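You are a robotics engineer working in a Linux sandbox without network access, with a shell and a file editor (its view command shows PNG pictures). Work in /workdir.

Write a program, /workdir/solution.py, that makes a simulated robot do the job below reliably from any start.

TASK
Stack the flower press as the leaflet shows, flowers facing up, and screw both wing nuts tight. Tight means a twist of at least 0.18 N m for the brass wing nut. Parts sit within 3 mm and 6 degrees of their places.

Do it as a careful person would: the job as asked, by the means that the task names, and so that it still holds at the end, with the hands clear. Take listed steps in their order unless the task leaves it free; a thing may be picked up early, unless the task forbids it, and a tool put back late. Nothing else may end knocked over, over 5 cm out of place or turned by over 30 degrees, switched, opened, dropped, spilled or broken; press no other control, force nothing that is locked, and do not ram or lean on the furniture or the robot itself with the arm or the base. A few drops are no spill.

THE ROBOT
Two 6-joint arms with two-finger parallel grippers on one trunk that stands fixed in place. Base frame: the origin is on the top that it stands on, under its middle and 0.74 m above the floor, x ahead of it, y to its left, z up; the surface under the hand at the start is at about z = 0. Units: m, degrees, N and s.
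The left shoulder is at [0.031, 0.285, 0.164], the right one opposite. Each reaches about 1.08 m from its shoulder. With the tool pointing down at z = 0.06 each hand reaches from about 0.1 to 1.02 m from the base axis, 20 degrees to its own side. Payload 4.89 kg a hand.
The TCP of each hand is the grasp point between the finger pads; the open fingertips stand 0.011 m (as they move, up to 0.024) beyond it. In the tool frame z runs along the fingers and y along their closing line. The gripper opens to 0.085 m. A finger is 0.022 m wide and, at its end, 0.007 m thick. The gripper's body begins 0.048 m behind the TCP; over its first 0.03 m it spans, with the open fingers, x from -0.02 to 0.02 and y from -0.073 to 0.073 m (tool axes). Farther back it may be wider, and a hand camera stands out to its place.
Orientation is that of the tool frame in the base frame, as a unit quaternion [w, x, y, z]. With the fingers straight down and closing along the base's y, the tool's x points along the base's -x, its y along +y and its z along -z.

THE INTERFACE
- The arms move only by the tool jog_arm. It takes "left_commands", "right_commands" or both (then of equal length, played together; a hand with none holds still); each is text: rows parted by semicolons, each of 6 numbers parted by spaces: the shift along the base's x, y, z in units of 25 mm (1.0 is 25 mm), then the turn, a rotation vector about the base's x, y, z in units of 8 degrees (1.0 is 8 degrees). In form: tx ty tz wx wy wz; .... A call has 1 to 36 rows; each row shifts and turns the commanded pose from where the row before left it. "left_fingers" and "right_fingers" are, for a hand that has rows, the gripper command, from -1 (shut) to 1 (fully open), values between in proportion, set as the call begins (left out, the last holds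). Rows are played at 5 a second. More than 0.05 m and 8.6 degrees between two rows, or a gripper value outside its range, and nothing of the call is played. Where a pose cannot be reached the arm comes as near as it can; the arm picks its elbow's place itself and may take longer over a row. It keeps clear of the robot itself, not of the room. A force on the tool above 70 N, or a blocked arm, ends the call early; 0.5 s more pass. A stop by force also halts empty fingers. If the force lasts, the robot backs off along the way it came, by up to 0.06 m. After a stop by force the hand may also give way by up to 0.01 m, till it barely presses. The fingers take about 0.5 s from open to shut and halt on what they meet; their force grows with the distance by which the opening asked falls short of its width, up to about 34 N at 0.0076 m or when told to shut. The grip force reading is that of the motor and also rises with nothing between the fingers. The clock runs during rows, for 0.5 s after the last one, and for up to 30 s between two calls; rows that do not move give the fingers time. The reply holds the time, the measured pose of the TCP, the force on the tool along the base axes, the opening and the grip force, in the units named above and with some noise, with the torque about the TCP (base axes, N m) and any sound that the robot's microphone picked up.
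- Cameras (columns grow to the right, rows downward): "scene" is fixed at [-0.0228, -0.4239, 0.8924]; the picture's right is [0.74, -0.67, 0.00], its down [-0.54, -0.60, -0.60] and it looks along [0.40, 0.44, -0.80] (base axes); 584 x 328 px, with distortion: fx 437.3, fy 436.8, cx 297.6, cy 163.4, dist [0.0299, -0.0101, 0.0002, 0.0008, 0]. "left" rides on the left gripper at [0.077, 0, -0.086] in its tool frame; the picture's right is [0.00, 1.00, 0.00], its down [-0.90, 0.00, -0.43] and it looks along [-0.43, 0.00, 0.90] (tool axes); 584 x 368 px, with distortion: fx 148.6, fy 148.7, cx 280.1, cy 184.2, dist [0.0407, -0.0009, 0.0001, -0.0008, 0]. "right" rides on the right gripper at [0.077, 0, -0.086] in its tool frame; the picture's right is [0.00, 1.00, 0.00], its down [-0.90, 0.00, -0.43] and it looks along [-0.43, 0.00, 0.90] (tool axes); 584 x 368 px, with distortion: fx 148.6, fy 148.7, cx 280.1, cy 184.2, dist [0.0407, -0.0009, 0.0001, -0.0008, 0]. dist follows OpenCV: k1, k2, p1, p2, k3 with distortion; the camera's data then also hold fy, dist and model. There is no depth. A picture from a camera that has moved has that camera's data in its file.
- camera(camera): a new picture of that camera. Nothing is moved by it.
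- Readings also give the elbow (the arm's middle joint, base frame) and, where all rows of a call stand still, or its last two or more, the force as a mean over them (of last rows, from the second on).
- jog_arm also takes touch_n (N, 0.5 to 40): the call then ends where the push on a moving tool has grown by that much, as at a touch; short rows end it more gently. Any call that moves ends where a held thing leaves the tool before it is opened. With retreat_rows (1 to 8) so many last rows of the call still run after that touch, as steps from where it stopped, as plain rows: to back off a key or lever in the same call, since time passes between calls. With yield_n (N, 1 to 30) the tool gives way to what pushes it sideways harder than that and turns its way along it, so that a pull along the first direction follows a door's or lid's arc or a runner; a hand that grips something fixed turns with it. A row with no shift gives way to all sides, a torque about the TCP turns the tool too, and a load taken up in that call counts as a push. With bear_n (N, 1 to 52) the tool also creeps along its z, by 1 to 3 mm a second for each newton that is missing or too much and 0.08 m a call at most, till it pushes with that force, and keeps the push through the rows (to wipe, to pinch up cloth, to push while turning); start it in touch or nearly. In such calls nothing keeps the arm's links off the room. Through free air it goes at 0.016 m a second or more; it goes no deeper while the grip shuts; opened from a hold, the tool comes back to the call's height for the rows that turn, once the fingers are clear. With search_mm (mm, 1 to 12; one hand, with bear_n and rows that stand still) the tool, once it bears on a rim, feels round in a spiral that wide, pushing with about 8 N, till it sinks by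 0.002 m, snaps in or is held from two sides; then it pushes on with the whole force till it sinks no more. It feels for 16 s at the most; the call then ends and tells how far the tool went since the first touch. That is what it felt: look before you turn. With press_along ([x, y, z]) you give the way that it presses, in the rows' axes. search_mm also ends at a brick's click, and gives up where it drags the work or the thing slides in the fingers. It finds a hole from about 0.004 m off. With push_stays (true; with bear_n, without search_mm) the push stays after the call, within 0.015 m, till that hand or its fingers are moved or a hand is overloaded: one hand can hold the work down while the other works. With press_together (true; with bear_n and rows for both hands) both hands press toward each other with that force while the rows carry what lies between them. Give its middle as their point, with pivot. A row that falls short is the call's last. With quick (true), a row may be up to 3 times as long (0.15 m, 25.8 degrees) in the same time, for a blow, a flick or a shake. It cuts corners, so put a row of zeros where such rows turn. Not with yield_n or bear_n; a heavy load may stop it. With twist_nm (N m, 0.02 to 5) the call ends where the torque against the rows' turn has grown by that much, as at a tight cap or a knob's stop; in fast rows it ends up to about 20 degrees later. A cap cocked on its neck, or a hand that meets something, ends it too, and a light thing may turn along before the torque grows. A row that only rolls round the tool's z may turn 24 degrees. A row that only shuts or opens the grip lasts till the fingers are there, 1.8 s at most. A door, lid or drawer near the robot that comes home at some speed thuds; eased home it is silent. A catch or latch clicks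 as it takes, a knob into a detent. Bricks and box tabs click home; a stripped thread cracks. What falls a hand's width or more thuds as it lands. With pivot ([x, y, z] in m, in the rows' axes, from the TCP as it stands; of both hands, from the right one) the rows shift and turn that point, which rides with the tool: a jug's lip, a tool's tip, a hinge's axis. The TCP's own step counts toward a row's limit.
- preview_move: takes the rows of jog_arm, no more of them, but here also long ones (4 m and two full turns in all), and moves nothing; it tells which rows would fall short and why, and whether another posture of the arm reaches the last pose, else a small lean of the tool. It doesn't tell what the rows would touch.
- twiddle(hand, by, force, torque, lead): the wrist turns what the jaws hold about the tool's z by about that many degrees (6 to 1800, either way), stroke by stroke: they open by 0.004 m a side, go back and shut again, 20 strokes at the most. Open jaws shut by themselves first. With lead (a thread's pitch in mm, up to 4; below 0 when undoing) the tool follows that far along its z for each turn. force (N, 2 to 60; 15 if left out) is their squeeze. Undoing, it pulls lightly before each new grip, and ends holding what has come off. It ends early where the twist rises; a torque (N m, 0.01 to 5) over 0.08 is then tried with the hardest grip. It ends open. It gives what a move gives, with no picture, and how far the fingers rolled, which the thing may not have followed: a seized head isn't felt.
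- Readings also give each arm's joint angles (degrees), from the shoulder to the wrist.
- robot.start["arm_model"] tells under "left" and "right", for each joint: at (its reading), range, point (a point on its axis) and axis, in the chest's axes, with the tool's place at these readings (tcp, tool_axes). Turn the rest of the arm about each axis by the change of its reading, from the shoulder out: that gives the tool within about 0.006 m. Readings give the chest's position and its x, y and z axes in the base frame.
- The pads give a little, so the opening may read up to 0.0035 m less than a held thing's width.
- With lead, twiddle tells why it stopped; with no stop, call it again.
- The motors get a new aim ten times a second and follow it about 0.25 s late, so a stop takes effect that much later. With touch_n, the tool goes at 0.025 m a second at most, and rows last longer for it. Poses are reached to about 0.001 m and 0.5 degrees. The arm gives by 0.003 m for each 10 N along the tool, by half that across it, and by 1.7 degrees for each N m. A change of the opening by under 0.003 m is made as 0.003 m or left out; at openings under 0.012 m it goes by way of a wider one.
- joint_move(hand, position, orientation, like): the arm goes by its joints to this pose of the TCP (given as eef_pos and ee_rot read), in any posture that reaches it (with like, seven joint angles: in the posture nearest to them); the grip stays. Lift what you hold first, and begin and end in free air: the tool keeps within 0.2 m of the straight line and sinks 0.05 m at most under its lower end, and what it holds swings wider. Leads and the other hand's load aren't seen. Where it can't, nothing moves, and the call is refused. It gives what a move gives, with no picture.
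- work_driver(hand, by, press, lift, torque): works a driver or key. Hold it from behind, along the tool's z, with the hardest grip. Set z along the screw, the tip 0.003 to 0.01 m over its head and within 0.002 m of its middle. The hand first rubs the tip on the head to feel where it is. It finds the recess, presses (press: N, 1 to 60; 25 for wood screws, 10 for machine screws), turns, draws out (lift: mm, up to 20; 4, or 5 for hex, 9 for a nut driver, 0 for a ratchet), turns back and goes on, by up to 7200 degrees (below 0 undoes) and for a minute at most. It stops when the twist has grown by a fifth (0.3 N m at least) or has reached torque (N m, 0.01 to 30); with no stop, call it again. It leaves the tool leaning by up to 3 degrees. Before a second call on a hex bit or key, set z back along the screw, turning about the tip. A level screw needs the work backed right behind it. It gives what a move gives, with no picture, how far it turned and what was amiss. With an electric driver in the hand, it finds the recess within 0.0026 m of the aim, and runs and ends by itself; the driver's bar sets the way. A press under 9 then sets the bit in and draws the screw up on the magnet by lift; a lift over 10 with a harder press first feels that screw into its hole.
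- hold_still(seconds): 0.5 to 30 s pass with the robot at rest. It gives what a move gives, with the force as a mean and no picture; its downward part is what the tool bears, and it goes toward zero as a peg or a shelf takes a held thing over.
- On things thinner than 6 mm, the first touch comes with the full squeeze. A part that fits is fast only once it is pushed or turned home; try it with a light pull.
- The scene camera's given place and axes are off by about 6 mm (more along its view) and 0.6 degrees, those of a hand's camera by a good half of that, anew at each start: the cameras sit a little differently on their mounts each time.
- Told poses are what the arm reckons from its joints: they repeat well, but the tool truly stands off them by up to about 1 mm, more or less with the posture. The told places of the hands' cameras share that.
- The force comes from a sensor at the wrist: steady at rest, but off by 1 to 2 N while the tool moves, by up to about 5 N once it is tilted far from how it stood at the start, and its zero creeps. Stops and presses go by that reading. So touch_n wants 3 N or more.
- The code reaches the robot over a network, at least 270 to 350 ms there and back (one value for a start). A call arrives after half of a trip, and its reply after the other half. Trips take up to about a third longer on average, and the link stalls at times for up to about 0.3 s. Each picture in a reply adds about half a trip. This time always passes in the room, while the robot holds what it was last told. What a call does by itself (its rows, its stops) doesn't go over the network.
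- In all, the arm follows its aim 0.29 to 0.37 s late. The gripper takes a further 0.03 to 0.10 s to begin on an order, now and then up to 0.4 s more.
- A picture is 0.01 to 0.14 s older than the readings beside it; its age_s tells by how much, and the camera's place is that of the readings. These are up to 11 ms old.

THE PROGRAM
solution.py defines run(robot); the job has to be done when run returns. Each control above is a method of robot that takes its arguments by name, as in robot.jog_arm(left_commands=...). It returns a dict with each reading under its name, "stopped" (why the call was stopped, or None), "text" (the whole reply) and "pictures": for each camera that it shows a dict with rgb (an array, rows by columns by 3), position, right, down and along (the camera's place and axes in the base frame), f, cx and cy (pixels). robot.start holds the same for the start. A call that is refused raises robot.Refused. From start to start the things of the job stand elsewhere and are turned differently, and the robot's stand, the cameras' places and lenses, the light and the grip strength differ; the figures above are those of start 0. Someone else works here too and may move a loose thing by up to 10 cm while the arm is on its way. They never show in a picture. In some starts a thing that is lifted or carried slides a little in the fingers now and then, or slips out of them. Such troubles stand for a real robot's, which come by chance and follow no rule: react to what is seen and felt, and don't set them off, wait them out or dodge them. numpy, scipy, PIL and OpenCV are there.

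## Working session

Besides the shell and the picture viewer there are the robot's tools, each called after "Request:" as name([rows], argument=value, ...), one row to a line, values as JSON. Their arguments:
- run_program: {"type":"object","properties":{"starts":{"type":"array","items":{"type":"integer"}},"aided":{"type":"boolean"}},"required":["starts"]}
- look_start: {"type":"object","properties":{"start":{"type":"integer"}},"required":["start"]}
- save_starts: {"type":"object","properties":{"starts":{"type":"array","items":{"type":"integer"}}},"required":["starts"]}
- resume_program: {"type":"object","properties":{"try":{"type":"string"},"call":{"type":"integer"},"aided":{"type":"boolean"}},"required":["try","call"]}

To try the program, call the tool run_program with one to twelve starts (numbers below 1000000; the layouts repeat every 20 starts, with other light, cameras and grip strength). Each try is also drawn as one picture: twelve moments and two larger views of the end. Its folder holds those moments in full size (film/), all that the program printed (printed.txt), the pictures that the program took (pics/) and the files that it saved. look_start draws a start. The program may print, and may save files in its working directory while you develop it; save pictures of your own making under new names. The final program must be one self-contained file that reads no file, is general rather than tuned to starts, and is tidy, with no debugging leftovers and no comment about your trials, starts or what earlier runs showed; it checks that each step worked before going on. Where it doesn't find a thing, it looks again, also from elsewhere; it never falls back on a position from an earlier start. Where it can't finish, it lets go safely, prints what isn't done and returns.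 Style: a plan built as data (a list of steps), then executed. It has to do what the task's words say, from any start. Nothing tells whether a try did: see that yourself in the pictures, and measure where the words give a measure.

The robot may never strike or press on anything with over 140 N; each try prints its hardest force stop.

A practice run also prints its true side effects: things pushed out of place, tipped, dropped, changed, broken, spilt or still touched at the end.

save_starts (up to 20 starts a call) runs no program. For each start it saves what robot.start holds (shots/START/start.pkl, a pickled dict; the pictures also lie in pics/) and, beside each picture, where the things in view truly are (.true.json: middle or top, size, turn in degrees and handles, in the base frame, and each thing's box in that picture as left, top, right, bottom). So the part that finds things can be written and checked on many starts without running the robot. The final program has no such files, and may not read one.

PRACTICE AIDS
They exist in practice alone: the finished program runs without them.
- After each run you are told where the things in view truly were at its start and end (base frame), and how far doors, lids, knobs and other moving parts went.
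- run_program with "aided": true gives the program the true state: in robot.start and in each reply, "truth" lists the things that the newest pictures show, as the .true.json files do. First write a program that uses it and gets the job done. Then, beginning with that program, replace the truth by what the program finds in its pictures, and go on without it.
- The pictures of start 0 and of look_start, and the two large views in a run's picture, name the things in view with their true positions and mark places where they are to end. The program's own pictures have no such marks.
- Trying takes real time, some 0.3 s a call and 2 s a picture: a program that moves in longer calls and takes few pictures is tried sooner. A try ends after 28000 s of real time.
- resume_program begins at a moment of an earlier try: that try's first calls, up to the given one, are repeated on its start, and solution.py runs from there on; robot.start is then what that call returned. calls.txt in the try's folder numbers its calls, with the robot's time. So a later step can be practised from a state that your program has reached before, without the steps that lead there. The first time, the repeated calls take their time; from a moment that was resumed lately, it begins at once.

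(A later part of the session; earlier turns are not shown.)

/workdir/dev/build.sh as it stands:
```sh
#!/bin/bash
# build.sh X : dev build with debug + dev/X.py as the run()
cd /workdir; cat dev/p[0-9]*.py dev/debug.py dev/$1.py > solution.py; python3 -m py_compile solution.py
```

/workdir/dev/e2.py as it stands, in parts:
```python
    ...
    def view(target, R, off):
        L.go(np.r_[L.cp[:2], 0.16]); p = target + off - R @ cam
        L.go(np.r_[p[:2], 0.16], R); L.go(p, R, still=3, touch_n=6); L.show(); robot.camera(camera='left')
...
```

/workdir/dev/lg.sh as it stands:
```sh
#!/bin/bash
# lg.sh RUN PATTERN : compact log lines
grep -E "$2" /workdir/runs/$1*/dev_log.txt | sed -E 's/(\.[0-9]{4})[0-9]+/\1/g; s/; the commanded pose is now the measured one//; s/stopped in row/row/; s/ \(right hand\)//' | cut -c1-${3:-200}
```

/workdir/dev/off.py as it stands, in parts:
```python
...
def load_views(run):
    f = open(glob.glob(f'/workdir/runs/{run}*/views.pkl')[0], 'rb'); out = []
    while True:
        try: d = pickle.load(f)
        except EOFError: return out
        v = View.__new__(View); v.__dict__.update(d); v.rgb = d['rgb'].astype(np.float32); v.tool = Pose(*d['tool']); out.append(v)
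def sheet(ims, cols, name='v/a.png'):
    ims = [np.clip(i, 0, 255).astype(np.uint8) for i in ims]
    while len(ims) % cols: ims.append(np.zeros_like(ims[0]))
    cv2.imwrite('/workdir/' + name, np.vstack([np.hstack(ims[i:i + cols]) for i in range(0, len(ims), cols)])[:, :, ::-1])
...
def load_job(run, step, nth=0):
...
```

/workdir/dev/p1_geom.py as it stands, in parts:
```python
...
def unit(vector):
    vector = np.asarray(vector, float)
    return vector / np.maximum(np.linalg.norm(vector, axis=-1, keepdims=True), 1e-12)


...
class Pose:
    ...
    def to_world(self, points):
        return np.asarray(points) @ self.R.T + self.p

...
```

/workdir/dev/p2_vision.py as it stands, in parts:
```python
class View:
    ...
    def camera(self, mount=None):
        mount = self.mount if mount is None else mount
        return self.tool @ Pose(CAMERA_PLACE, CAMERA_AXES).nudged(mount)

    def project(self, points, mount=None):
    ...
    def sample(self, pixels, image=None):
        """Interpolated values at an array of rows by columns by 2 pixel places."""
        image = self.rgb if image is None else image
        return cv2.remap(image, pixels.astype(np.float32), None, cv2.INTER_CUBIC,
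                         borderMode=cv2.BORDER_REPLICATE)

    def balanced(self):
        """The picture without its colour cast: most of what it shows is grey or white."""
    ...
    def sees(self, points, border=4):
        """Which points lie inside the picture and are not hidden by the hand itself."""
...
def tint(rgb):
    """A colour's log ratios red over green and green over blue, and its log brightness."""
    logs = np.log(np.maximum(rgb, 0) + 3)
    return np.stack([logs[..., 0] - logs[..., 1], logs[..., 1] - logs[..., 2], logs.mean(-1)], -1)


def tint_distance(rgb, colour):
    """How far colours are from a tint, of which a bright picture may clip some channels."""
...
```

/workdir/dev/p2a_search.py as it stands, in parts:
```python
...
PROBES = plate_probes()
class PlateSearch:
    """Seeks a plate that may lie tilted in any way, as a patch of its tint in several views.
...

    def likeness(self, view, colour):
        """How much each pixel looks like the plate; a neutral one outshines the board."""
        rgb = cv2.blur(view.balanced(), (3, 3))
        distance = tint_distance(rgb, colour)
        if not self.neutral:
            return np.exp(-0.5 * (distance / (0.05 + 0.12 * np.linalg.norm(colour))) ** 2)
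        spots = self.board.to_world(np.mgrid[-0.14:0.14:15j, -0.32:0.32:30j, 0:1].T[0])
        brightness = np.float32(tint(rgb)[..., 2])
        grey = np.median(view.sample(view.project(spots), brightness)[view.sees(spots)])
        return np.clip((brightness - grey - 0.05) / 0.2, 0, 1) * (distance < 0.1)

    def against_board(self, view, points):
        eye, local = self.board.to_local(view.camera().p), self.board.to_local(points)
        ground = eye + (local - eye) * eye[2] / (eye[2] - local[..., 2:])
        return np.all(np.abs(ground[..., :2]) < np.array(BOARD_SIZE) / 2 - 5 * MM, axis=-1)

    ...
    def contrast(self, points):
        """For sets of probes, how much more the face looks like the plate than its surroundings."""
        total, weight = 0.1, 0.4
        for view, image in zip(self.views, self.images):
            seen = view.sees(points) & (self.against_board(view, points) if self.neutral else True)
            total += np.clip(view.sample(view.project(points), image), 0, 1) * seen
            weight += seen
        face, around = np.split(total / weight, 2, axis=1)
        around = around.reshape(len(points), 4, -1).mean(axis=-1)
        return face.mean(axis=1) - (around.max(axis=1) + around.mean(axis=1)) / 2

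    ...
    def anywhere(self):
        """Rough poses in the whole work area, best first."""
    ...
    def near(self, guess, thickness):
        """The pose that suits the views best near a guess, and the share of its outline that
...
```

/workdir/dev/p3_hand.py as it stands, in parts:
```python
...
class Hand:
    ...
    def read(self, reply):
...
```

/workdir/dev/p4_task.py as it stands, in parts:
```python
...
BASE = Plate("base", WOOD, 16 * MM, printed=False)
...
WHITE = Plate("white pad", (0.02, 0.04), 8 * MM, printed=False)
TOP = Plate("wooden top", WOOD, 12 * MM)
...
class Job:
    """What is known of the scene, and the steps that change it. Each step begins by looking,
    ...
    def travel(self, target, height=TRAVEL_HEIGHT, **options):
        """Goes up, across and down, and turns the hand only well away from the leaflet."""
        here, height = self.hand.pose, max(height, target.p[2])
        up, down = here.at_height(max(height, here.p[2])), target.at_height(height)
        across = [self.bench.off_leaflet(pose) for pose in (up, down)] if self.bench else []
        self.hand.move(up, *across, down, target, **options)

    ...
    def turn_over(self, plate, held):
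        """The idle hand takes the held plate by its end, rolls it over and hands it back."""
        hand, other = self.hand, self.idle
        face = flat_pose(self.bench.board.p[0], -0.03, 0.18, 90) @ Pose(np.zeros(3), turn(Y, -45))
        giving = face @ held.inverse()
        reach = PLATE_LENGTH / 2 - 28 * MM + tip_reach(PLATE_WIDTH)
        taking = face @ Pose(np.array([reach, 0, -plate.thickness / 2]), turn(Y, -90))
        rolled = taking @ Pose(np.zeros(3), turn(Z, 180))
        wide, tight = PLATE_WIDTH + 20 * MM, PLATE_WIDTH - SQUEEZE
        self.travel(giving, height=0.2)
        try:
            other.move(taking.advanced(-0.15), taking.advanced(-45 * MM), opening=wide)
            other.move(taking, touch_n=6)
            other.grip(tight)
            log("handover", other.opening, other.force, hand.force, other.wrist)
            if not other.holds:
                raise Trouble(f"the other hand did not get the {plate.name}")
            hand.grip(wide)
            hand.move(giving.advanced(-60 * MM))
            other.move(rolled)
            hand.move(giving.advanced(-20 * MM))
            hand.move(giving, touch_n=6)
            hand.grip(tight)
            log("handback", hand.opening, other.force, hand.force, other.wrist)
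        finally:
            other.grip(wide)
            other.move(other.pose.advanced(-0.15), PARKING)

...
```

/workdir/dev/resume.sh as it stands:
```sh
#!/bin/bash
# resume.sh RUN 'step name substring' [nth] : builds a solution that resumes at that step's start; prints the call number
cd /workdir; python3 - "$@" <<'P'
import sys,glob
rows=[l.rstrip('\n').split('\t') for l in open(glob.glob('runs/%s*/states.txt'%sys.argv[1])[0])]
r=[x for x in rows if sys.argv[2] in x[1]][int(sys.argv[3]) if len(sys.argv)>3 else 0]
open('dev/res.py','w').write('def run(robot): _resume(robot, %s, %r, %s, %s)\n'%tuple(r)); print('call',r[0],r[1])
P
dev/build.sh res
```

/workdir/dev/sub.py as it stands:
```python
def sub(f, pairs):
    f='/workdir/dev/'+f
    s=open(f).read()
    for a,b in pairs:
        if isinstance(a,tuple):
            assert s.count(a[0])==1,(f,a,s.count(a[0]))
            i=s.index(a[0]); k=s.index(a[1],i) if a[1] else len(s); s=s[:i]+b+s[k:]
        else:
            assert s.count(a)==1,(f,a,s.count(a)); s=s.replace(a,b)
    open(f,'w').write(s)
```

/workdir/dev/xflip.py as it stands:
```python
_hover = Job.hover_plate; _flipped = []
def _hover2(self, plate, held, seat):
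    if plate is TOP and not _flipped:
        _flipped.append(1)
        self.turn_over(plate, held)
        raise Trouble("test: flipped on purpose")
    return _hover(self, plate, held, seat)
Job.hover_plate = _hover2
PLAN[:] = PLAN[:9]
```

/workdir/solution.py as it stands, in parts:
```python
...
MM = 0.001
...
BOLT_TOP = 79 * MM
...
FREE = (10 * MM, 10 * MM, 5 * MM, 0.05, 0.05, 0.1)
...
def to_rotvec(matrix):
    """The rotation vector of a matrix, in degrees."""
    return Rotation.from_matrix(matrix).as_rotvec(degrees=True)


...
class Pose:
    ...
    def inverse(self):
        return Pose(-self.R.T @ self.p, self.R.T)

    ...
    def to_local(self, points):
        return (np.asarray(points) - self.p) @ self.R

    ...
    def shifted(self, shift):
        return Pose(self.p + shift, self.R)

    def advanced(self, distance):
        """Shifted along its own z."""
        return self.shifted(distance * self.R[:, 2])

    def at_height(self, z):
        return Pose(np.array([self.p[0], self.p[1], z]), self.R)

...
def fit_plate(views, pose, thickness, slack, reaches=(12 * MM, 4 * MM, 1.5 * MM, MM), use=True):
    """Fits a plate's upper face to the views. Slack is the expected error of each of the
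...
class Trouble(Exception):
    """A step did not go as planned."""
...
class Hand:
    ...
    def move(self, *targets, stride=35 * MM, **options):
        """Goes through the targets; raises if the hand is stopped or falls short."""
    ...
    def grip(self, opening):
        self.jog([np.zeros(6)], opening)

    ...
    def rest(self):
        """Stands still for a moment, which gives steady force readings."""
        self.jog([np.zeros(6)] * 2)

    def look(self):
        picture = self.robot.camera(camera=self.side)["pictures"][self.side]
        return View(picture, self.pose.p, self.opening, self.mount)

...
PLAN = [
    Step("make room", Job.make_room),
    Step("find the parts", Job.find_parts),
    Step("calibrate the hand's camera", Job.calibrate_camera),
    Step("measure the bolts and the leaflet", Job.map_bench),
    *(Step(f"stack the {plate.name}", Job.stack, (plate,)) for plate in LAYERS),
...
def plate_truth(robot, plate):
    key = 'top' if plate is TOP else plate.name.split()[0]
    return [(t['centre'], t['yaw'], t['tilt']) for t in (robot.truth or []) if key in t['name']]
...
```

```bash
cd /workdir; dev/lg.sh 017_start61 "." 260 | sed -n 1,50p
```

```text
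#169 STEP stack the white pad 0
#176 sight white pad P([0.2212 0.3266 0.0272] yaw 92.3 tilt 0.1) 0.1056
#179    near P([0.2445 0.2676 0.0065] yaw 95.2 tilt 79.4) [0.9814 0.0568 0.1836] -0.1419 0.1429
#179    near P([0.2296 0.3542 -0.0725] yaw 100.1 tilt 82.1) [-0.9860 -0.0931 0.1380] -6.939e-18 0.0833
#179    near P([0.2452 0.3647 -0.0478] yaw 82.2 tilt 29.1) [-0.1508 0.4627 0.8736] -6.939e-18 0.0987
#179    near P([0.2364 0.3513 -0.0448] yaw 93.3 tilt 57.5) [0.6431 0.5457 0.5372] -6.939e-18 0.0190
#179    near P([0.2592 0.3692 -0.0593] yaw 100.5 tilt 59.9) [0.7046 0.5013 0.5022] -6.939e-18 0.0350
#179 sight+ white pad P([0.2452 0.3647 -0.0478] yaw 82.2 tilt 29.1) [-0.1508 0.4627 0.8736] 0 (((0.22 0.142 0.034) -90 51))
#179       print 0.3317
#179    face white pad [78.89 82.46 85.37] True
#188    patches ((P([0.2224 0.1404 0.0407] yaw -92.7 tilt 74.6) 0.6027))
#194 sight white pad P([0.2303 0.1393 0.0393] yaw -89.7 tilt 62.8) 0.4096
#197    near P([0.2260 0.1436 0.0433] yaw -91.0 tilt 89.2) [0.9997 -0.0185 0.0143] 0.1111 0.5814
#197    near P([0.2292 0.1967 0.0210] yaw -81.7 tilt 18.7) [0.0853 0.3095 0.9471] 0.1961 0.3246
#197    near P([0.2182 0.2069 0.0384] yaw -96.3 tilt 50.1) [-0.6763 0.3630 0.6410] 0.1958 0.2969
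#197    near P([0.2169 0.1625 0.0364] yaw -90.3 tilt 50.5) [-0.7714 0.0029 0.6363] 0.2049 0.4822
#197    near P([0.2169 0.1625 0.0363] yaw -90.3 tilt 50.4) [-0.7704 0.0027 0.6376] 0.2052 0.4796
#197 sight+ white pad P([0.2169 0.1625 0.0364] yaw -90.3 tilt 50.5) [-0.7714 0.0029 0.6363] 0 (((0.22 0.142 0.034) -90 51))
#197       print 0
#197    face white pad [142.06 143.16 141.75] False
#206    patches ((P([0.2229 0.1412 0.0359] yaw 89.9 tilt 48.5) 0.4719) (P([0.2153 0.1273 0.0322] yaw 9.3 tilt 80.8) 0.2693))
#212 sight white pad P([0.2212 0.1332 0.0589] yaw 89.1 tilt 19.7) 0.1597
#215    near P([0.2168 0.1624 0.0362] yaw 89.7 tilt 50.1) [-0.7674 0.0080 0.6411] 0.1907 0.4752
#215    near P([0.2167 0.1724 0.0368] yaw 89.4 tilt 49.7) [-0.7626 0.0291 0.6462] 0.1883 0.3594
#215    near P([0.2208 0.2061 0.0321] yaw 84.7 tilt 35.5) [-0.4547 0.3613 0.8141] 0.1289 0.2396
#215    near P([0.2202 0.2174 0.0242] yaw 94.1 tilt 68.2) [-0.8995 0.2303 0.3712] 0.2101 0.1167
#215    near P([0.2205 0.1978 0.0488] yaw 88.0 tilt 74.5) [-0.9200 0.2866 0.2673] 0.1648 0.0576
#215 sight+ white pad P([0.2168 0.1624 0.0362] yaw 89.7 tilt 50.1) [-0.7674 0.0080 0.6411] 0 (((0.22 0.142 0.034) -90 51))
#215       print 0
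#215    face white pad [150.19 150.91 149.56] False
#224    patches ((P([0.2186 0.1390 0.0442] yaw 89.0 tilt 42.0) 0.5))
#230 sight white pad P([0.2193 0.1415 0.0358] yaw 89.6 tilt 46.9) 0.7866
#233    near P([0.2170 0.1628 0.0371] yaw 89.6 tilt 50.5) [-0.7720 0.0085 0.6356] 0.184 0.4061
#233    near P([0.2196 0.1413 0.0348] yaw 89.6 tilt 45.9) [-0.7177 0.0054 0.6963] 0.0556 0.7339
#233    near P([0.2196 0.1413 0.0349] yaw 89.6 tilt 45.9) [-0.7185 0.0051 0.6956] 0.0581 0.7309
#233    near P([0.2133 0.1424 0.0579] yaw 89.4 tilt 12.6) [0.2175 0.0059 0.9761] 0.1624 0.3114
#233    near P([0.2207 0.1429 0.0526] yaw 96.5 tilt 65.1) [-0.9061 -0.0394 0.4213] 0.0203 0.189
#233 sight+ white pad P([0.2196 0.1413 0.0349] yaw 89.6 tilt 45.9) [-0.7185 0.0051 0.6956] 0 (((0.22 0.142 0.034) -90 51))
#233       print 0
#233    face white pad [127.93 127.71 125.80] False
#233 TROUBLE stack the white pad the white pad is not in sight
#236 STEP stack the white pad 436.5
#243 sight white pad P([0.2168 0.3180 0.0381] yaw 89.1 tilt 2.3) 0.1138
#246    near P([0.2277 0.3513 -0.0579] yaw 96.1 tilt 89.9) [0.9941 0.1085 0.0023] -6.939e-18 0
#246    near P([0.2259 0.3410 -0.0904] yaw 73.8 tilt 77.5) [-0.8706 0.4420 0.2162] -6.939e-18 0.0731
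#246    near P([0.2564 0.3535 -0.0460] yaw 93.0 tilt 25.3) [0.1026 0.4146 0.9042] -6.939e-18 0.1145
#246    near P([0.2368 0.3550 -0.0272] yaw 96.6 tilt 52.4) [0.6778 0.4105 0.6100] -6.939e-18 0.0625
#246    near P([0.2620 0.3481 -0.0434] yaw 92.5 tilt 57.0) [0.6989 0.4643 0.5440] -6.939e-18 0.0860
#246 sight+ white pad P([0.2564 0.3535 -0.0460] yaw 93.0 tilt 25.3) [0.1026 0.4146 0.9042] 0 (((0.22 0.142 0.034) -90 51))
#246       print 0
```

```bash
cd /workdir; cat > /tmp/a.py <<'E'
exec(open('/workdir/dev/off.py').read())
V=[v for v in load_views('017_start61') if v.call in (191,194,197)]
j=load_job('017_start61','white',0)
S=PlateSearch(V,WHITE.tint,j.bench.board)
sheet([v.rgb for v in V]+[np.dstack([i*255]*3) for i in S.images],3)
E
python3 /tmp/a.py
```

```text
(no output)
```

View /workdir/v/a.png

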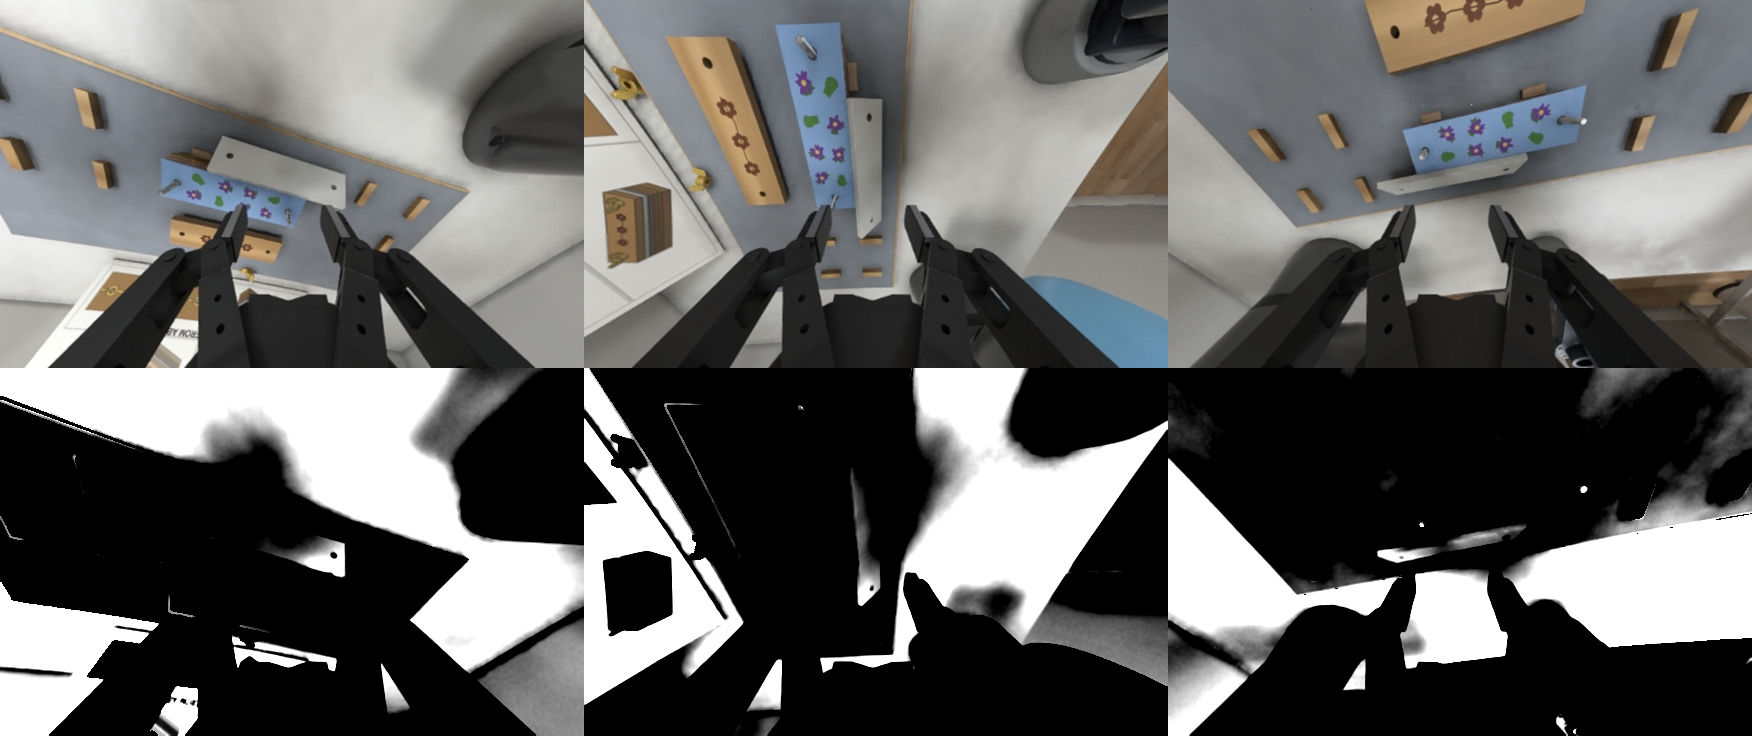

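```bash
cd /workdir; cat > /tmp/e4.py <<'E'
exec(open('/workdir/dev/sub.py').read())
sub('p2a_search.py',[(("    def likeness(","    def against_board"),'''    def likeness(self, view, colour):
        """How much each pixel looks like the plate. A neutral one is warmer than the bluish
        board, and brighter unless it is shaded."""
        rgb = cv2.blur(view.balanced(), (3, 3))
        distance = tint_distance(rgb, colour)
        if not self.neutral:
            return np.exp(-0.5 * (distance / (0.05 + 0.12 * np.linalg.norm(colour))) ** 2)
        spots = self.board.to_world(np.mgrid[-0.14:0.14:15j, -0.32:0.32:30j, 0:1].T[0])
        tints = np.float32(tint(rgb))
        tints -= np.median(view.sample(view.project(spots), tints)[view.sees(spots)], axis=0)
        warmth, brightness = tints[..., 0] + tints[..., 1], tints[..., 2]
        return np.clip(12 * warmth + 1.5 * brightness - 0.25, 0, 1) * (distance < 0.1)

''')])
E
python3 /tmp/e4.py; cat > /tmp/a.py <<'E'
exec(open('/workdir/dev/off.py').read())
V=[v for v in load_views('017_start61') if v.call in (191,194,197)]
j=load_job('017_start61','white',0)
S=PlateSearch(V,WHITE.tint,j.bench.board); A=[v.rgb for v in V]; B=[np.dstack([i*255]*3) for i in S.images]
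for r in ('016_start41','016_start42','016_start46','016_start48','016_start50','016_start55','016_start62','016_start65','016_start72'):
    j=load_job(r,'white',0); v=[v for v in load_views(r) if 'view_of_plate' in v.by and np.linalg.norm((v.tool.p-j.places[WHITE].p)[:2])<0.01][0]
    S=PlateSearch([v],WHITE.tint,j.bench.board); A.append(v.rgb); B.append(np.dstack([S.images[0]*255]*3))
    c=v.sample(v.project(j.places[WHITE].to_world(PROBES[None])),v.balanced())[0]; t=tint(c); print(r,np.median(t[:28],0),np.median(t[28:],0))
h=lambda L:[cv2.resize(i[:260,60:-60],None,fx=.65,fy=.65,interpolation=cv2.INTER_AREA) for i in L]
sheet(h(A[:6]+B[:6]+A[6:]+B[6:]),6)
E
python3 /tmp/a.py
```

```text
016_start41 [-0.   -0.    5.27] [-0.02 -0.05  4.62]
016_start42 [0.   0.02 4.92] [-0.04 -0.06  4.43]
016_start46 [-0.   -0.    4.94] [-0.02 -0.07  4.26]
016_start48 [-0.01 -0.    4.92] [-0.03 -0.04  4.26]
016_start50 [0.   0.02 5.01] [-0.03 -0.06  4.51]
016_start55 [-0.01  0.    5.06] [-0.03 -0.05  4.45]
016_start62 [-0.01  0.01  4.86] [-0.04 -0.06  4.38]
016_start65 [-0.01 -0.    5.01] [-0.03 -0.06  4.34]
016_start72 [0.01 0.01 4.79] [-0.03 -0.07  4.23]
```

View /workdir/v/a.png

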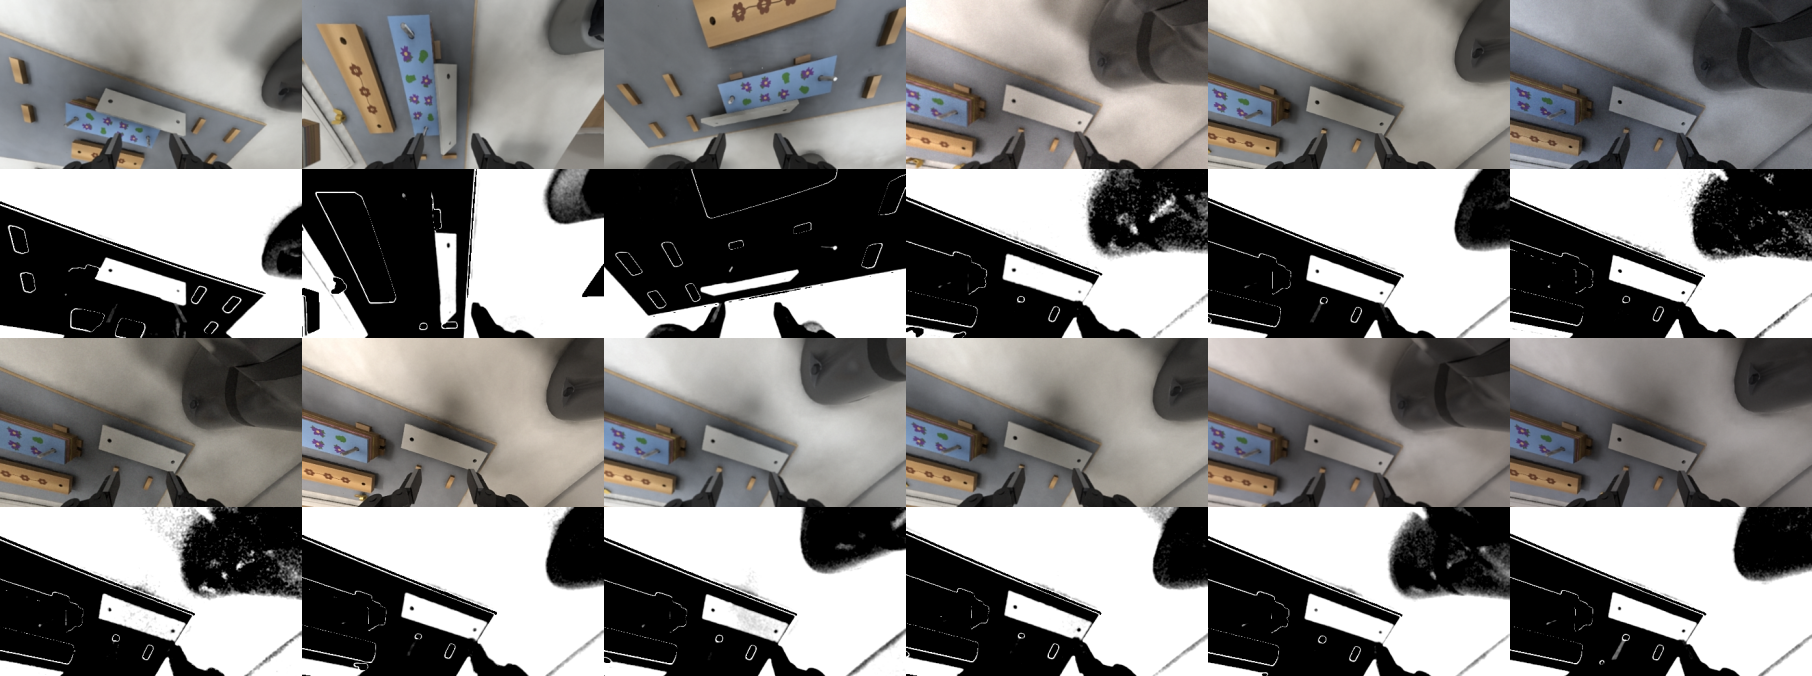

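```bash
cd /workdir; cat > /tmp/a.py <<'E'
exec(open('/workdir/dev/off.py').read())
def f(x): return '%s yaw %.0f tilt %.0f'%(x.p*1e3,x.yaw,x.tilt) if isinstance(x,Pose) else (' '.join(f(y) for y in x) if isinstance(x,(list,tuple)) else '%.2f'%x if isinstance(x,float) else str(x))
def log(*a): print(*[f(x) for x in a])
A=load_views('017_start61'); j=load_job('017_start61','white',0)
for c in (188,206,224):
    V=[v for v in A if c-7<v.call<=c]; t=time.time()
    P=PlateSearch(V,WHITE.tint,j.bench.board).anywhere()
    V=[v for v in A if c<v.call<=c+9]
    log('=>',PlateSearch(V,WHITE.tint,j.bench.board).near(P[0],0.008),time.time()-t)
E
python3 /tmp/a.py
```

```text
   patches [222.93 141.6   42.21] yaw 89 tilt 75 0.58 [332.65 398.22  61.81] yaw 14 tilt 63 0.68
   near [285.14 405.38  23.68] yaw 9 tilt 35 [0.   0.57 0.82] 0.53 0.00
   near [310.3  390.41  34.28] yaw 15 tilt 35 [0.   0.57 0.82] 0.46 0.00
   near [319.85 412.57  18.86] yaw 5 tilt 35 [-0.    0.57  0.82] 0.46 0.00
   near [275.61 414.12  44.65] yaw 10 tilt 40 [ 0.21 -0.61  0.77] 0.15 0.00
   near [295.41 426.76  40.57] yaw -11 tilt 69 [-0.22 -0.91  0.36] 0.02 0.41
=> [285.14 405.38  23.68] yaw 9 tilt 35 0.00 4.78
   patches [221.21 142.29  30.87] yaw 86 tilt 55 0.47 [444.23 131.78  40.68] yaw -84 tilt 60 0.46 [ 408.   -131.78  105.44] yaw 87 tilt 60 0.67
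   near [ 414.32 -124.86   74.72] yaw 109 tilt 76 [-0.9  -0.36  0.24] 0.02 0.79
   near [408.21 -88.24  84.52] yaw 113 tilt 42 [-0.56 -0.37  0.74] 0.01 0.10
   near [ 410.21 -112.12   71.59] yaw 93 tilt 30 [-0.5  -0.06  0.86] 0.08 0.00
   near [ 391.44 -144.2    60.37] yaw 106 tilt 34 [0.56 0.01 0.83] 0.21 0.00
   near [ 399.92 -156.44   56.28] yaw 97 tilt 37 [0.61 0.02 0.79] 0.10 0.00
=> [ 414.32 -124.86   74.72] yaw 109 tilt 76 0.00 5.11
   patches [205.35 141.21  46.19] yaw 82 tilt 35 0.47 [396.9   89.8   36.12] yaw -90 tilt 84 0.57
   near [409.16 104.69  19.27] yaw -87 tilt 47 [ 0.73 -0.    0.69] 0.66 0.00
   near [400.29 114.23  28.76] yaw -93 tilt 47 [ 0.73 -0.    0.69] 0.58 0.00
   near [400.94  90.84  17.05] yaw -88 tilt 18 [ 0.28 -0.12  0.95] 0.04 0.21
   near [414.57 116.38 -13.85] yaw -89 tilt 4 [ 0.06 -0.02  1.  ] -0.30 0.42
   near [406.97 112.56  -5.07] yaw -71 tilt 90 [-0.95 -0.32 -0.01] -0.01 0.25
=> [409.16 104.69  19.27] yaw -87 tilt 47 0.00 6.41
```

```bash
cd /workdir; cat > /tmp/e4.py <<'E'
exec(open('/workdir/dev/sub.py').read())
sub('p2a_search.py',[("        return np.clip(12 * warmth + 1.5 * brightness - 0.25, 0, 1) * (distance < 0.1)\n",
"        likeness = np.clip(12 * warmth + 1.5 * brightness - 0.25, 0, 1) * (distance < 0.1)\n        return cv2.morphologyEx(likeness, cv2.MORPH_OPEN, np.ones((3, 3)))\n"),
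("""        total, weight = 0.1, 0.4
""","""        normals = unit(np.cross(points[:, 3] - points[:, 0], points[:, 4] - points[:, 0]))
        total, weight = 0.1, 0.4
"""),
("""            seen = view.sees(points) & (self.against_board(view, points) if self.neutral else True)
""","""            facing = np.abs(np.sum(unit(view.camera().p - points) * normals[:, None], axis=-1))
            seen = np.minimum(2 * facing, 1) * view.sees(points)
            seen *= self.against_board(view, points) if self.neutral else 1
"""),
])
E
python3 /tmp/e4.py; python3 /tmp/a.py
```

```text
   patches [219.46 140.65  31.06] yaw 87 tilt 73 0.60 [212.05 161.28   8.67] yaw 70 tilt 20 0.31
   near [216.71 140.75  36.64] yaw 90 tilt 50 [-0.77  0.    0.64] 0.68 0.88
   near [216.71 140.75  36.64] yaw 90 tilt 50 [-0.77  0.    0.64] 0.68 0.88
   near [216.71 140.75  36.64] yaw 90 tilt 50 [-0.77  0.    0.64] 0.68 0.88
   near [212.95 142.22  57.14] yaw 90 tilt 20 [0.34 0.01 0.94] 0.53 0.34
   near [212.99 142.34  56.96] yaw 90 tilt 19 [0.33 0.01 0.94] 0.53 0.34
=> [216.71 140.75  36.64] yaw 90 tilt 50 0.88 8.57
   patches [222.55 142.56  31.38] yaw 90 tilt 49 0.49
   near [216.55 140.86  36.46] yaw 90 tilt 50 [-0.77  0.    0.64] 0.67 0.86
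   near [216.55 140.86  36.46] yaw 90 tilt 50 [-0.77  0.    0.64] 0.67 0.86
   near [216.55 140.86  36.46] yaw 90 tilt 50 [-0.77  0.    0.64] 0.67 0.86
   near [213.1  141.52  56.7 ] yaw 90 tilt 18 [0.32 0.   0.95] 0.53 0.34
   near [213.36 143.04  58.63] yaw 89 tilt 16 [0.28 0.01 0.96] 0.52 0.36
=> [216.55 140.86  36.46] yaw 90 tilt 50 0.86 8.19
   patches [204.77 141.14  45.4 ] yaw 83 tilt 29 0.46 [180.38 155.1  -44.53] yaw -71 tilt 23 0.25
   near [219.61 141.33  34.86] yaw 90 tilt 46 [-0.72  0.01  0.7 ] 0.50 0.73
   near [219.61 141.31  34.86] yaw 90 tilt 46 [-0.72  0.    0.7 ] 0.50 0.73
   near [219.41 141.46  35.44] yaw 90 tilt 47 [-0.73  0.01  0.68] 0.51 0.68
   near [213.34 142.43  57.91] yaw 89 tilt 13 [0.22 0.01 0.98] 0.51 0.31
   near [213.29 142.43  57.88] yaw 89 tilt 13 [0.22 0.01 0.98] 0.51 0.35
=> [219.61 141.31  34.86] yaw 90 tilt 46 0.73 7.73
```

```bash
cd /workdir; dev/resume.sh 016_start61 'stack the white' 1; cat dev/xflip.py >> solution.py; echo "ATTEMPTS = 4" >> solution.py; python3 -m py_compile solution.py
```

```text
call 169 stack the white pad
```

Request:
resume_program(try="016_start61", call=169, aided=true)

```text
start 61: the program ran to its end; ended at 570 s after 147 calls; force stops 0; side effects: none; picture: runs/018_start61/film.png
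truly, at the start (base frame, m): yellow blotter pad middle [0.22, -0.14, 0.025], turned -90.0 degrees; pink blotter pad middle [0.305, 0.32, 0.025], turned -90.0 degrees; blue blotter pad middle [0.305, -0.14, 0.025], turned -90.0 degrees; white cover pad middle [0.22, 0.32, 0.025], turned -90.0 degrees; flower press top middle [0.37, 0.09, 0.027], turned -90.0 degrees; brass wing nut middle [0.46, 0.146, 0.019], turned 72.0 degrees; brass wing nut middle [0.483, 0.031, 0.01], turned -129.0 degrees; flower press leaflet middle [0.601, 0.09, 0.133], turned -90.0 degrees; grey project board middle [0.32, 0.09, 0.011], turned -90.0 degrees; flower press base middle [0.265, 0.09, 0.045], turned -90.0 degrees
truly, at the end (base frame, m): yellow blotter pad middle [0.265, 0.09, 0.031], turned -90.0 degrees; pink blotter pad middle [0.265, 0.091, 0.039], turned -90.0 degrees; blue blotter pad middle [0.265, 0.09, 0.047], turned -90.0 degrees; white cover pad middle [0.265, 0.09, 0.055], turned -91.0 degrees; flower press top middle [0.265, 0.09, 0.065], turned -90.0 degrees; brass wing nut middle [0.459, 0.143, 0.018], turned 72.0 degrees; brass wing nut middle [0.483, 0.031, 0.01], turned -129.0 degrees; flower press base middle [0.265, 0.09, 0.045], turned -90.0 degrees; grey project board middle [0.32, 0.09, 0.011], turned -90.0 degrees; flower press leaflet middle [0.601, 0.09, 0.133], turned -90.0 degrees
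stack the wooden top: the part slipped out of the fingers
[]
```

```bash
cd /workdir; dev/lg.sh 018_start61 "." 300 | grep -v -E "near|print"
```

```text
#169 STEP stack the white pad 0
#176 sight white pad P([0.2223 0.3134 0.0359] yaw 91.3 tilt 8.3) 0.0935
#179 sight+ white pad P([0.3289 0.2922 -0.0511] yaw 112.6 tilt 61.0) [0.8120 0.3255 0.4844] 0 (((0.22 0.142 0.034) -90 51))
#179    face white pad [95.71 98.86 104.15] False
#188    patches ((P([0.2228 0.1404 0.0401] yaw 88.2 tilt 75.2) 0.5743))
#194 sight white pad P([0.2228 0.1404 0.0401] yaw 88.2 tilt 75.2) 0.0851
#197 sight+ white pad P([0.2166 0.1408 0.0370] yaw 89.7 tilt 50.4) [-0.7709 0.0047 0.6369] 0.8676 (((0.22 0.142 0.034) -90 51))
#197    face white pad [138.86 138.67 136.40] False
#197 put back 0.008 0.029 P([0.0600 0.0040 0.0291] yaw -180.0 tilt 90.0) ([0.0004 0.4287 -0.0000] 89.71) [0.2356 0.2007 0.0587] False to ([0.0021 0.6981 -0.0000] 89.83) P([0.2122 0.3192 0.0461] yaw 89.8 tilt 50.0)
#204    felt False [0.2284 0.2997 0.7569]
#209    took 0.008 0.0081 False [-0.2672 1.47 -3.00] [-0.4000 1.20 6.90]
#211 laid row 7: the force on the tool changed by as much as was asked; the commanded pose now lies on the row's line, as far along as the tool got [-1.29 -0.2339 -1.69] 0.0081 [-0.4000 0.3000 1.00]
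#219 sight white pad P([0.2101 0.3179 0.0295] yaw 91.6 tilt 0.5) 1
#219    face white pad [152.13 154.00 155.40] False
#222 close P([0.2102 0.3178 0.0294] yaw 91.7 tilt 0.4) 1
#227    felt False [0.0606 -0.4687 -0.0785]
#232    took 0.052 0.0521 False [-0.3627 0.3192 -0.4785] [-0.2000 0.7000 -0.3000]
#235 held [0.1393 0.0554 -1.76] [-1.28 0.0929 -0.1353] 1 0.0521
#239 settled [-0.2975 -0.3151 5.10] [0.2432 0.0809 0.0685]
#240 down True [0.1025 0.0849 -0.0026] [-0.1000 0.6000 0.8000] [-0.0500 -0.0400 0.0300]
#245 lies on [0.2637 -0.0916 0.0188] 90.1 0.9875
#245    face white pad [150.32 151.06 150.09] False
#245 STEP stack the wooden top 440.4
#252 sight wooden top P([0.3694 0.0892 0.0330] yaw 90.0 tilt 0.2) 1
#252    face wooden top [101.03 78.59 55.25] True
#255 close P([0.3695 0.0895 0.0330] yaw 89.9 tilt 0.2) 1
#260    felt False [0.8577 -0.2505 0.3215]
#265    took 0.052 0.0521 False [-0.5419 0.1510 -0.0785] [-0.1000 0.2000 0.2000]
#266   STOP jog_arm row 12: the held thing left the tool
#266   TEXT jog_arm heard: thud
#266 TROUBLE stack the wooden top the part slipped out of the fingers
#269 STEP stack the wooden top 478
#276 sight wooden top P([0.3733 0.0892 0.0368] yaw 70.1 tilt 4.7) 0.2609
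#279 sight+ wooden top P([0.3448 0.0109 0.0312] yaw 70.1 tilt 4.8) [-0.0263 -0.0787 0.9965] 1 (((0.346 0.012 0.025) -110 175))
#279    face wooden top [128.26 104.71 81.14] False
#282 close P([0.3449 0.0109 0.0313] yaw 70.1 tilt 4.8) 0.9857
#287    felt False [0.0431 -0.2590 0.2640]
#288    took 0.052 0.0521 False [0.2562 -0.2327 0.1460] [-0.6000 0.5000 0.2000]
#292 handover 0.0521 [-0.1000 0.1000 1.00] [0.4000 -0.9000 -1.20] 112.4
#298 handback 0.0521 [0.3000 0.0000 -0.3000] [-0.3000 -0.9000 0.4000] -67.3
#303 held [1.71 0.0889 -6.84] [0.0434 -0.7760 0.0947] 0.9792 0.0521
#306 held [-0.0787 0.0892 0.8201] [-0.3400 0.3324 0.0398] 0.9167 0.0521
#310 settled [-0.1987 0.0543 5.09] [-0.0346 -0.3230 0.2328]
#311 down True [0.3013 -0.0457 4.39] [0.2000 0.8000 1.00] [-0.0900 0.0400 0.0000]
#316 lies on [-0.0308 -0.3281 -0.0166] 90.07 0.975
#316    face wooden top [112.28 87.55 61.03] True
```

View /workdir/runs/018_start61/film.png

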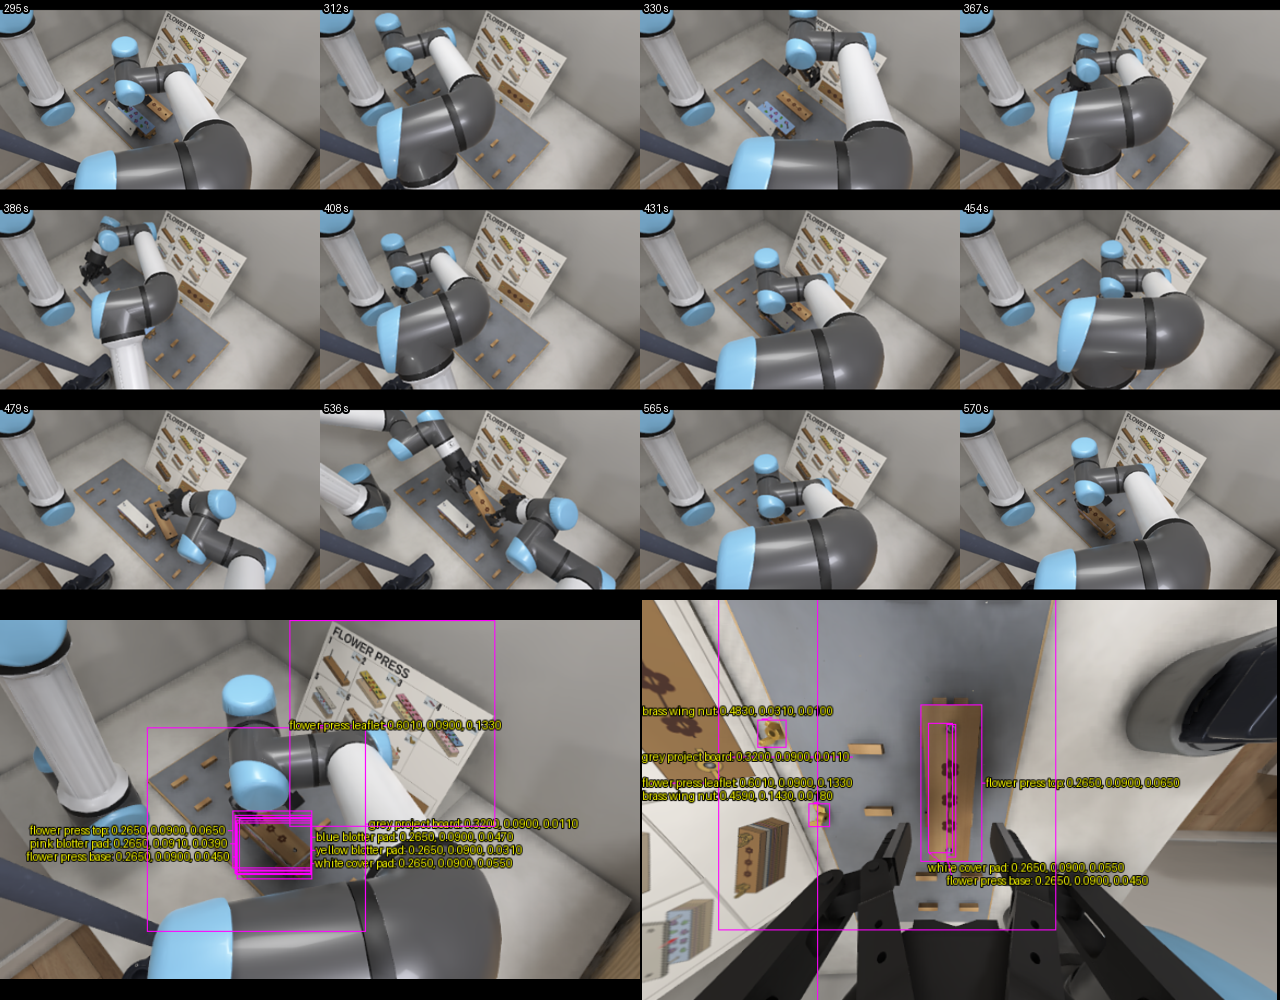

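```bash
cd /workdir; cat > /tmp/e4.py <<'E'
exec(open('/workdir/dev/sub.py').read())
sub('p4_task.py',[("""            other.move(rolled)
            hand.move(giving.advanced(-20 * MM))
""","""            other.move(rolled)
            seen, share = fit_plate([hand.look()], face, plate.thickness, FREE)
            log("rolled", face.to_local(seen.p) / MM, to_rotvec(face.R.T @ seen.R), share)
            giving = (seen if share > 0.5 else face) @ held.inverse().advanced(-MM)
            hand.move(giving.advanced(-20 * MM))
"""),("held.inverse().advanced(-MM)","held.inverse().advanced(MM)")])
E
python3 /tmp/e4.py; cat > dev/x10.py <<'E'
_hover = Job.hover_plate; _drops = {}; _rng = []
def _hover2(self, plate, held, seat):
    if not _rng: _rng.append(np.random.default_rng(int(abs(self.hand.mount[0]) * 1e9)))
    rng = _rng[0]
    if plate not in _drops: _drops[plate] = 1 + (rng.random() < 0.25)
    if _drops[plate]:
        _drops[plate] -= 1
        home = self.homes[plate].p
        f = rng.uniform(0.45 if plate is TOP else 0.3, 1.04)
        pose = seat.at_height(BOLT_TOP + plate.thickness + 20 * MM)
        pose = pose.shifted((home - seat.p) * [1, 1, 0] * (1 - f)) @ held.inverse()
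        self.travel(pose, height=pose.p[2])
        self.taken_from = None
        self.hand.grip(62 * MM); self.hand.rest(); self.hand.look()
        log("DROP", plate.name, f, plate_truth(self.hand.robot, plate), self.places[BASE].p)
        raise Trouble("test drop")
    return _hover(self, plate, held, seat)
Job.hover_plate = _hover2
PLAN[:] = PLAN[:9]
ATTEMPTS = 6
E
dev/build.sh full; cat dev/x10.py >> solution.py; python3 -m py_compile solution.py
```

```text
(no output)
```

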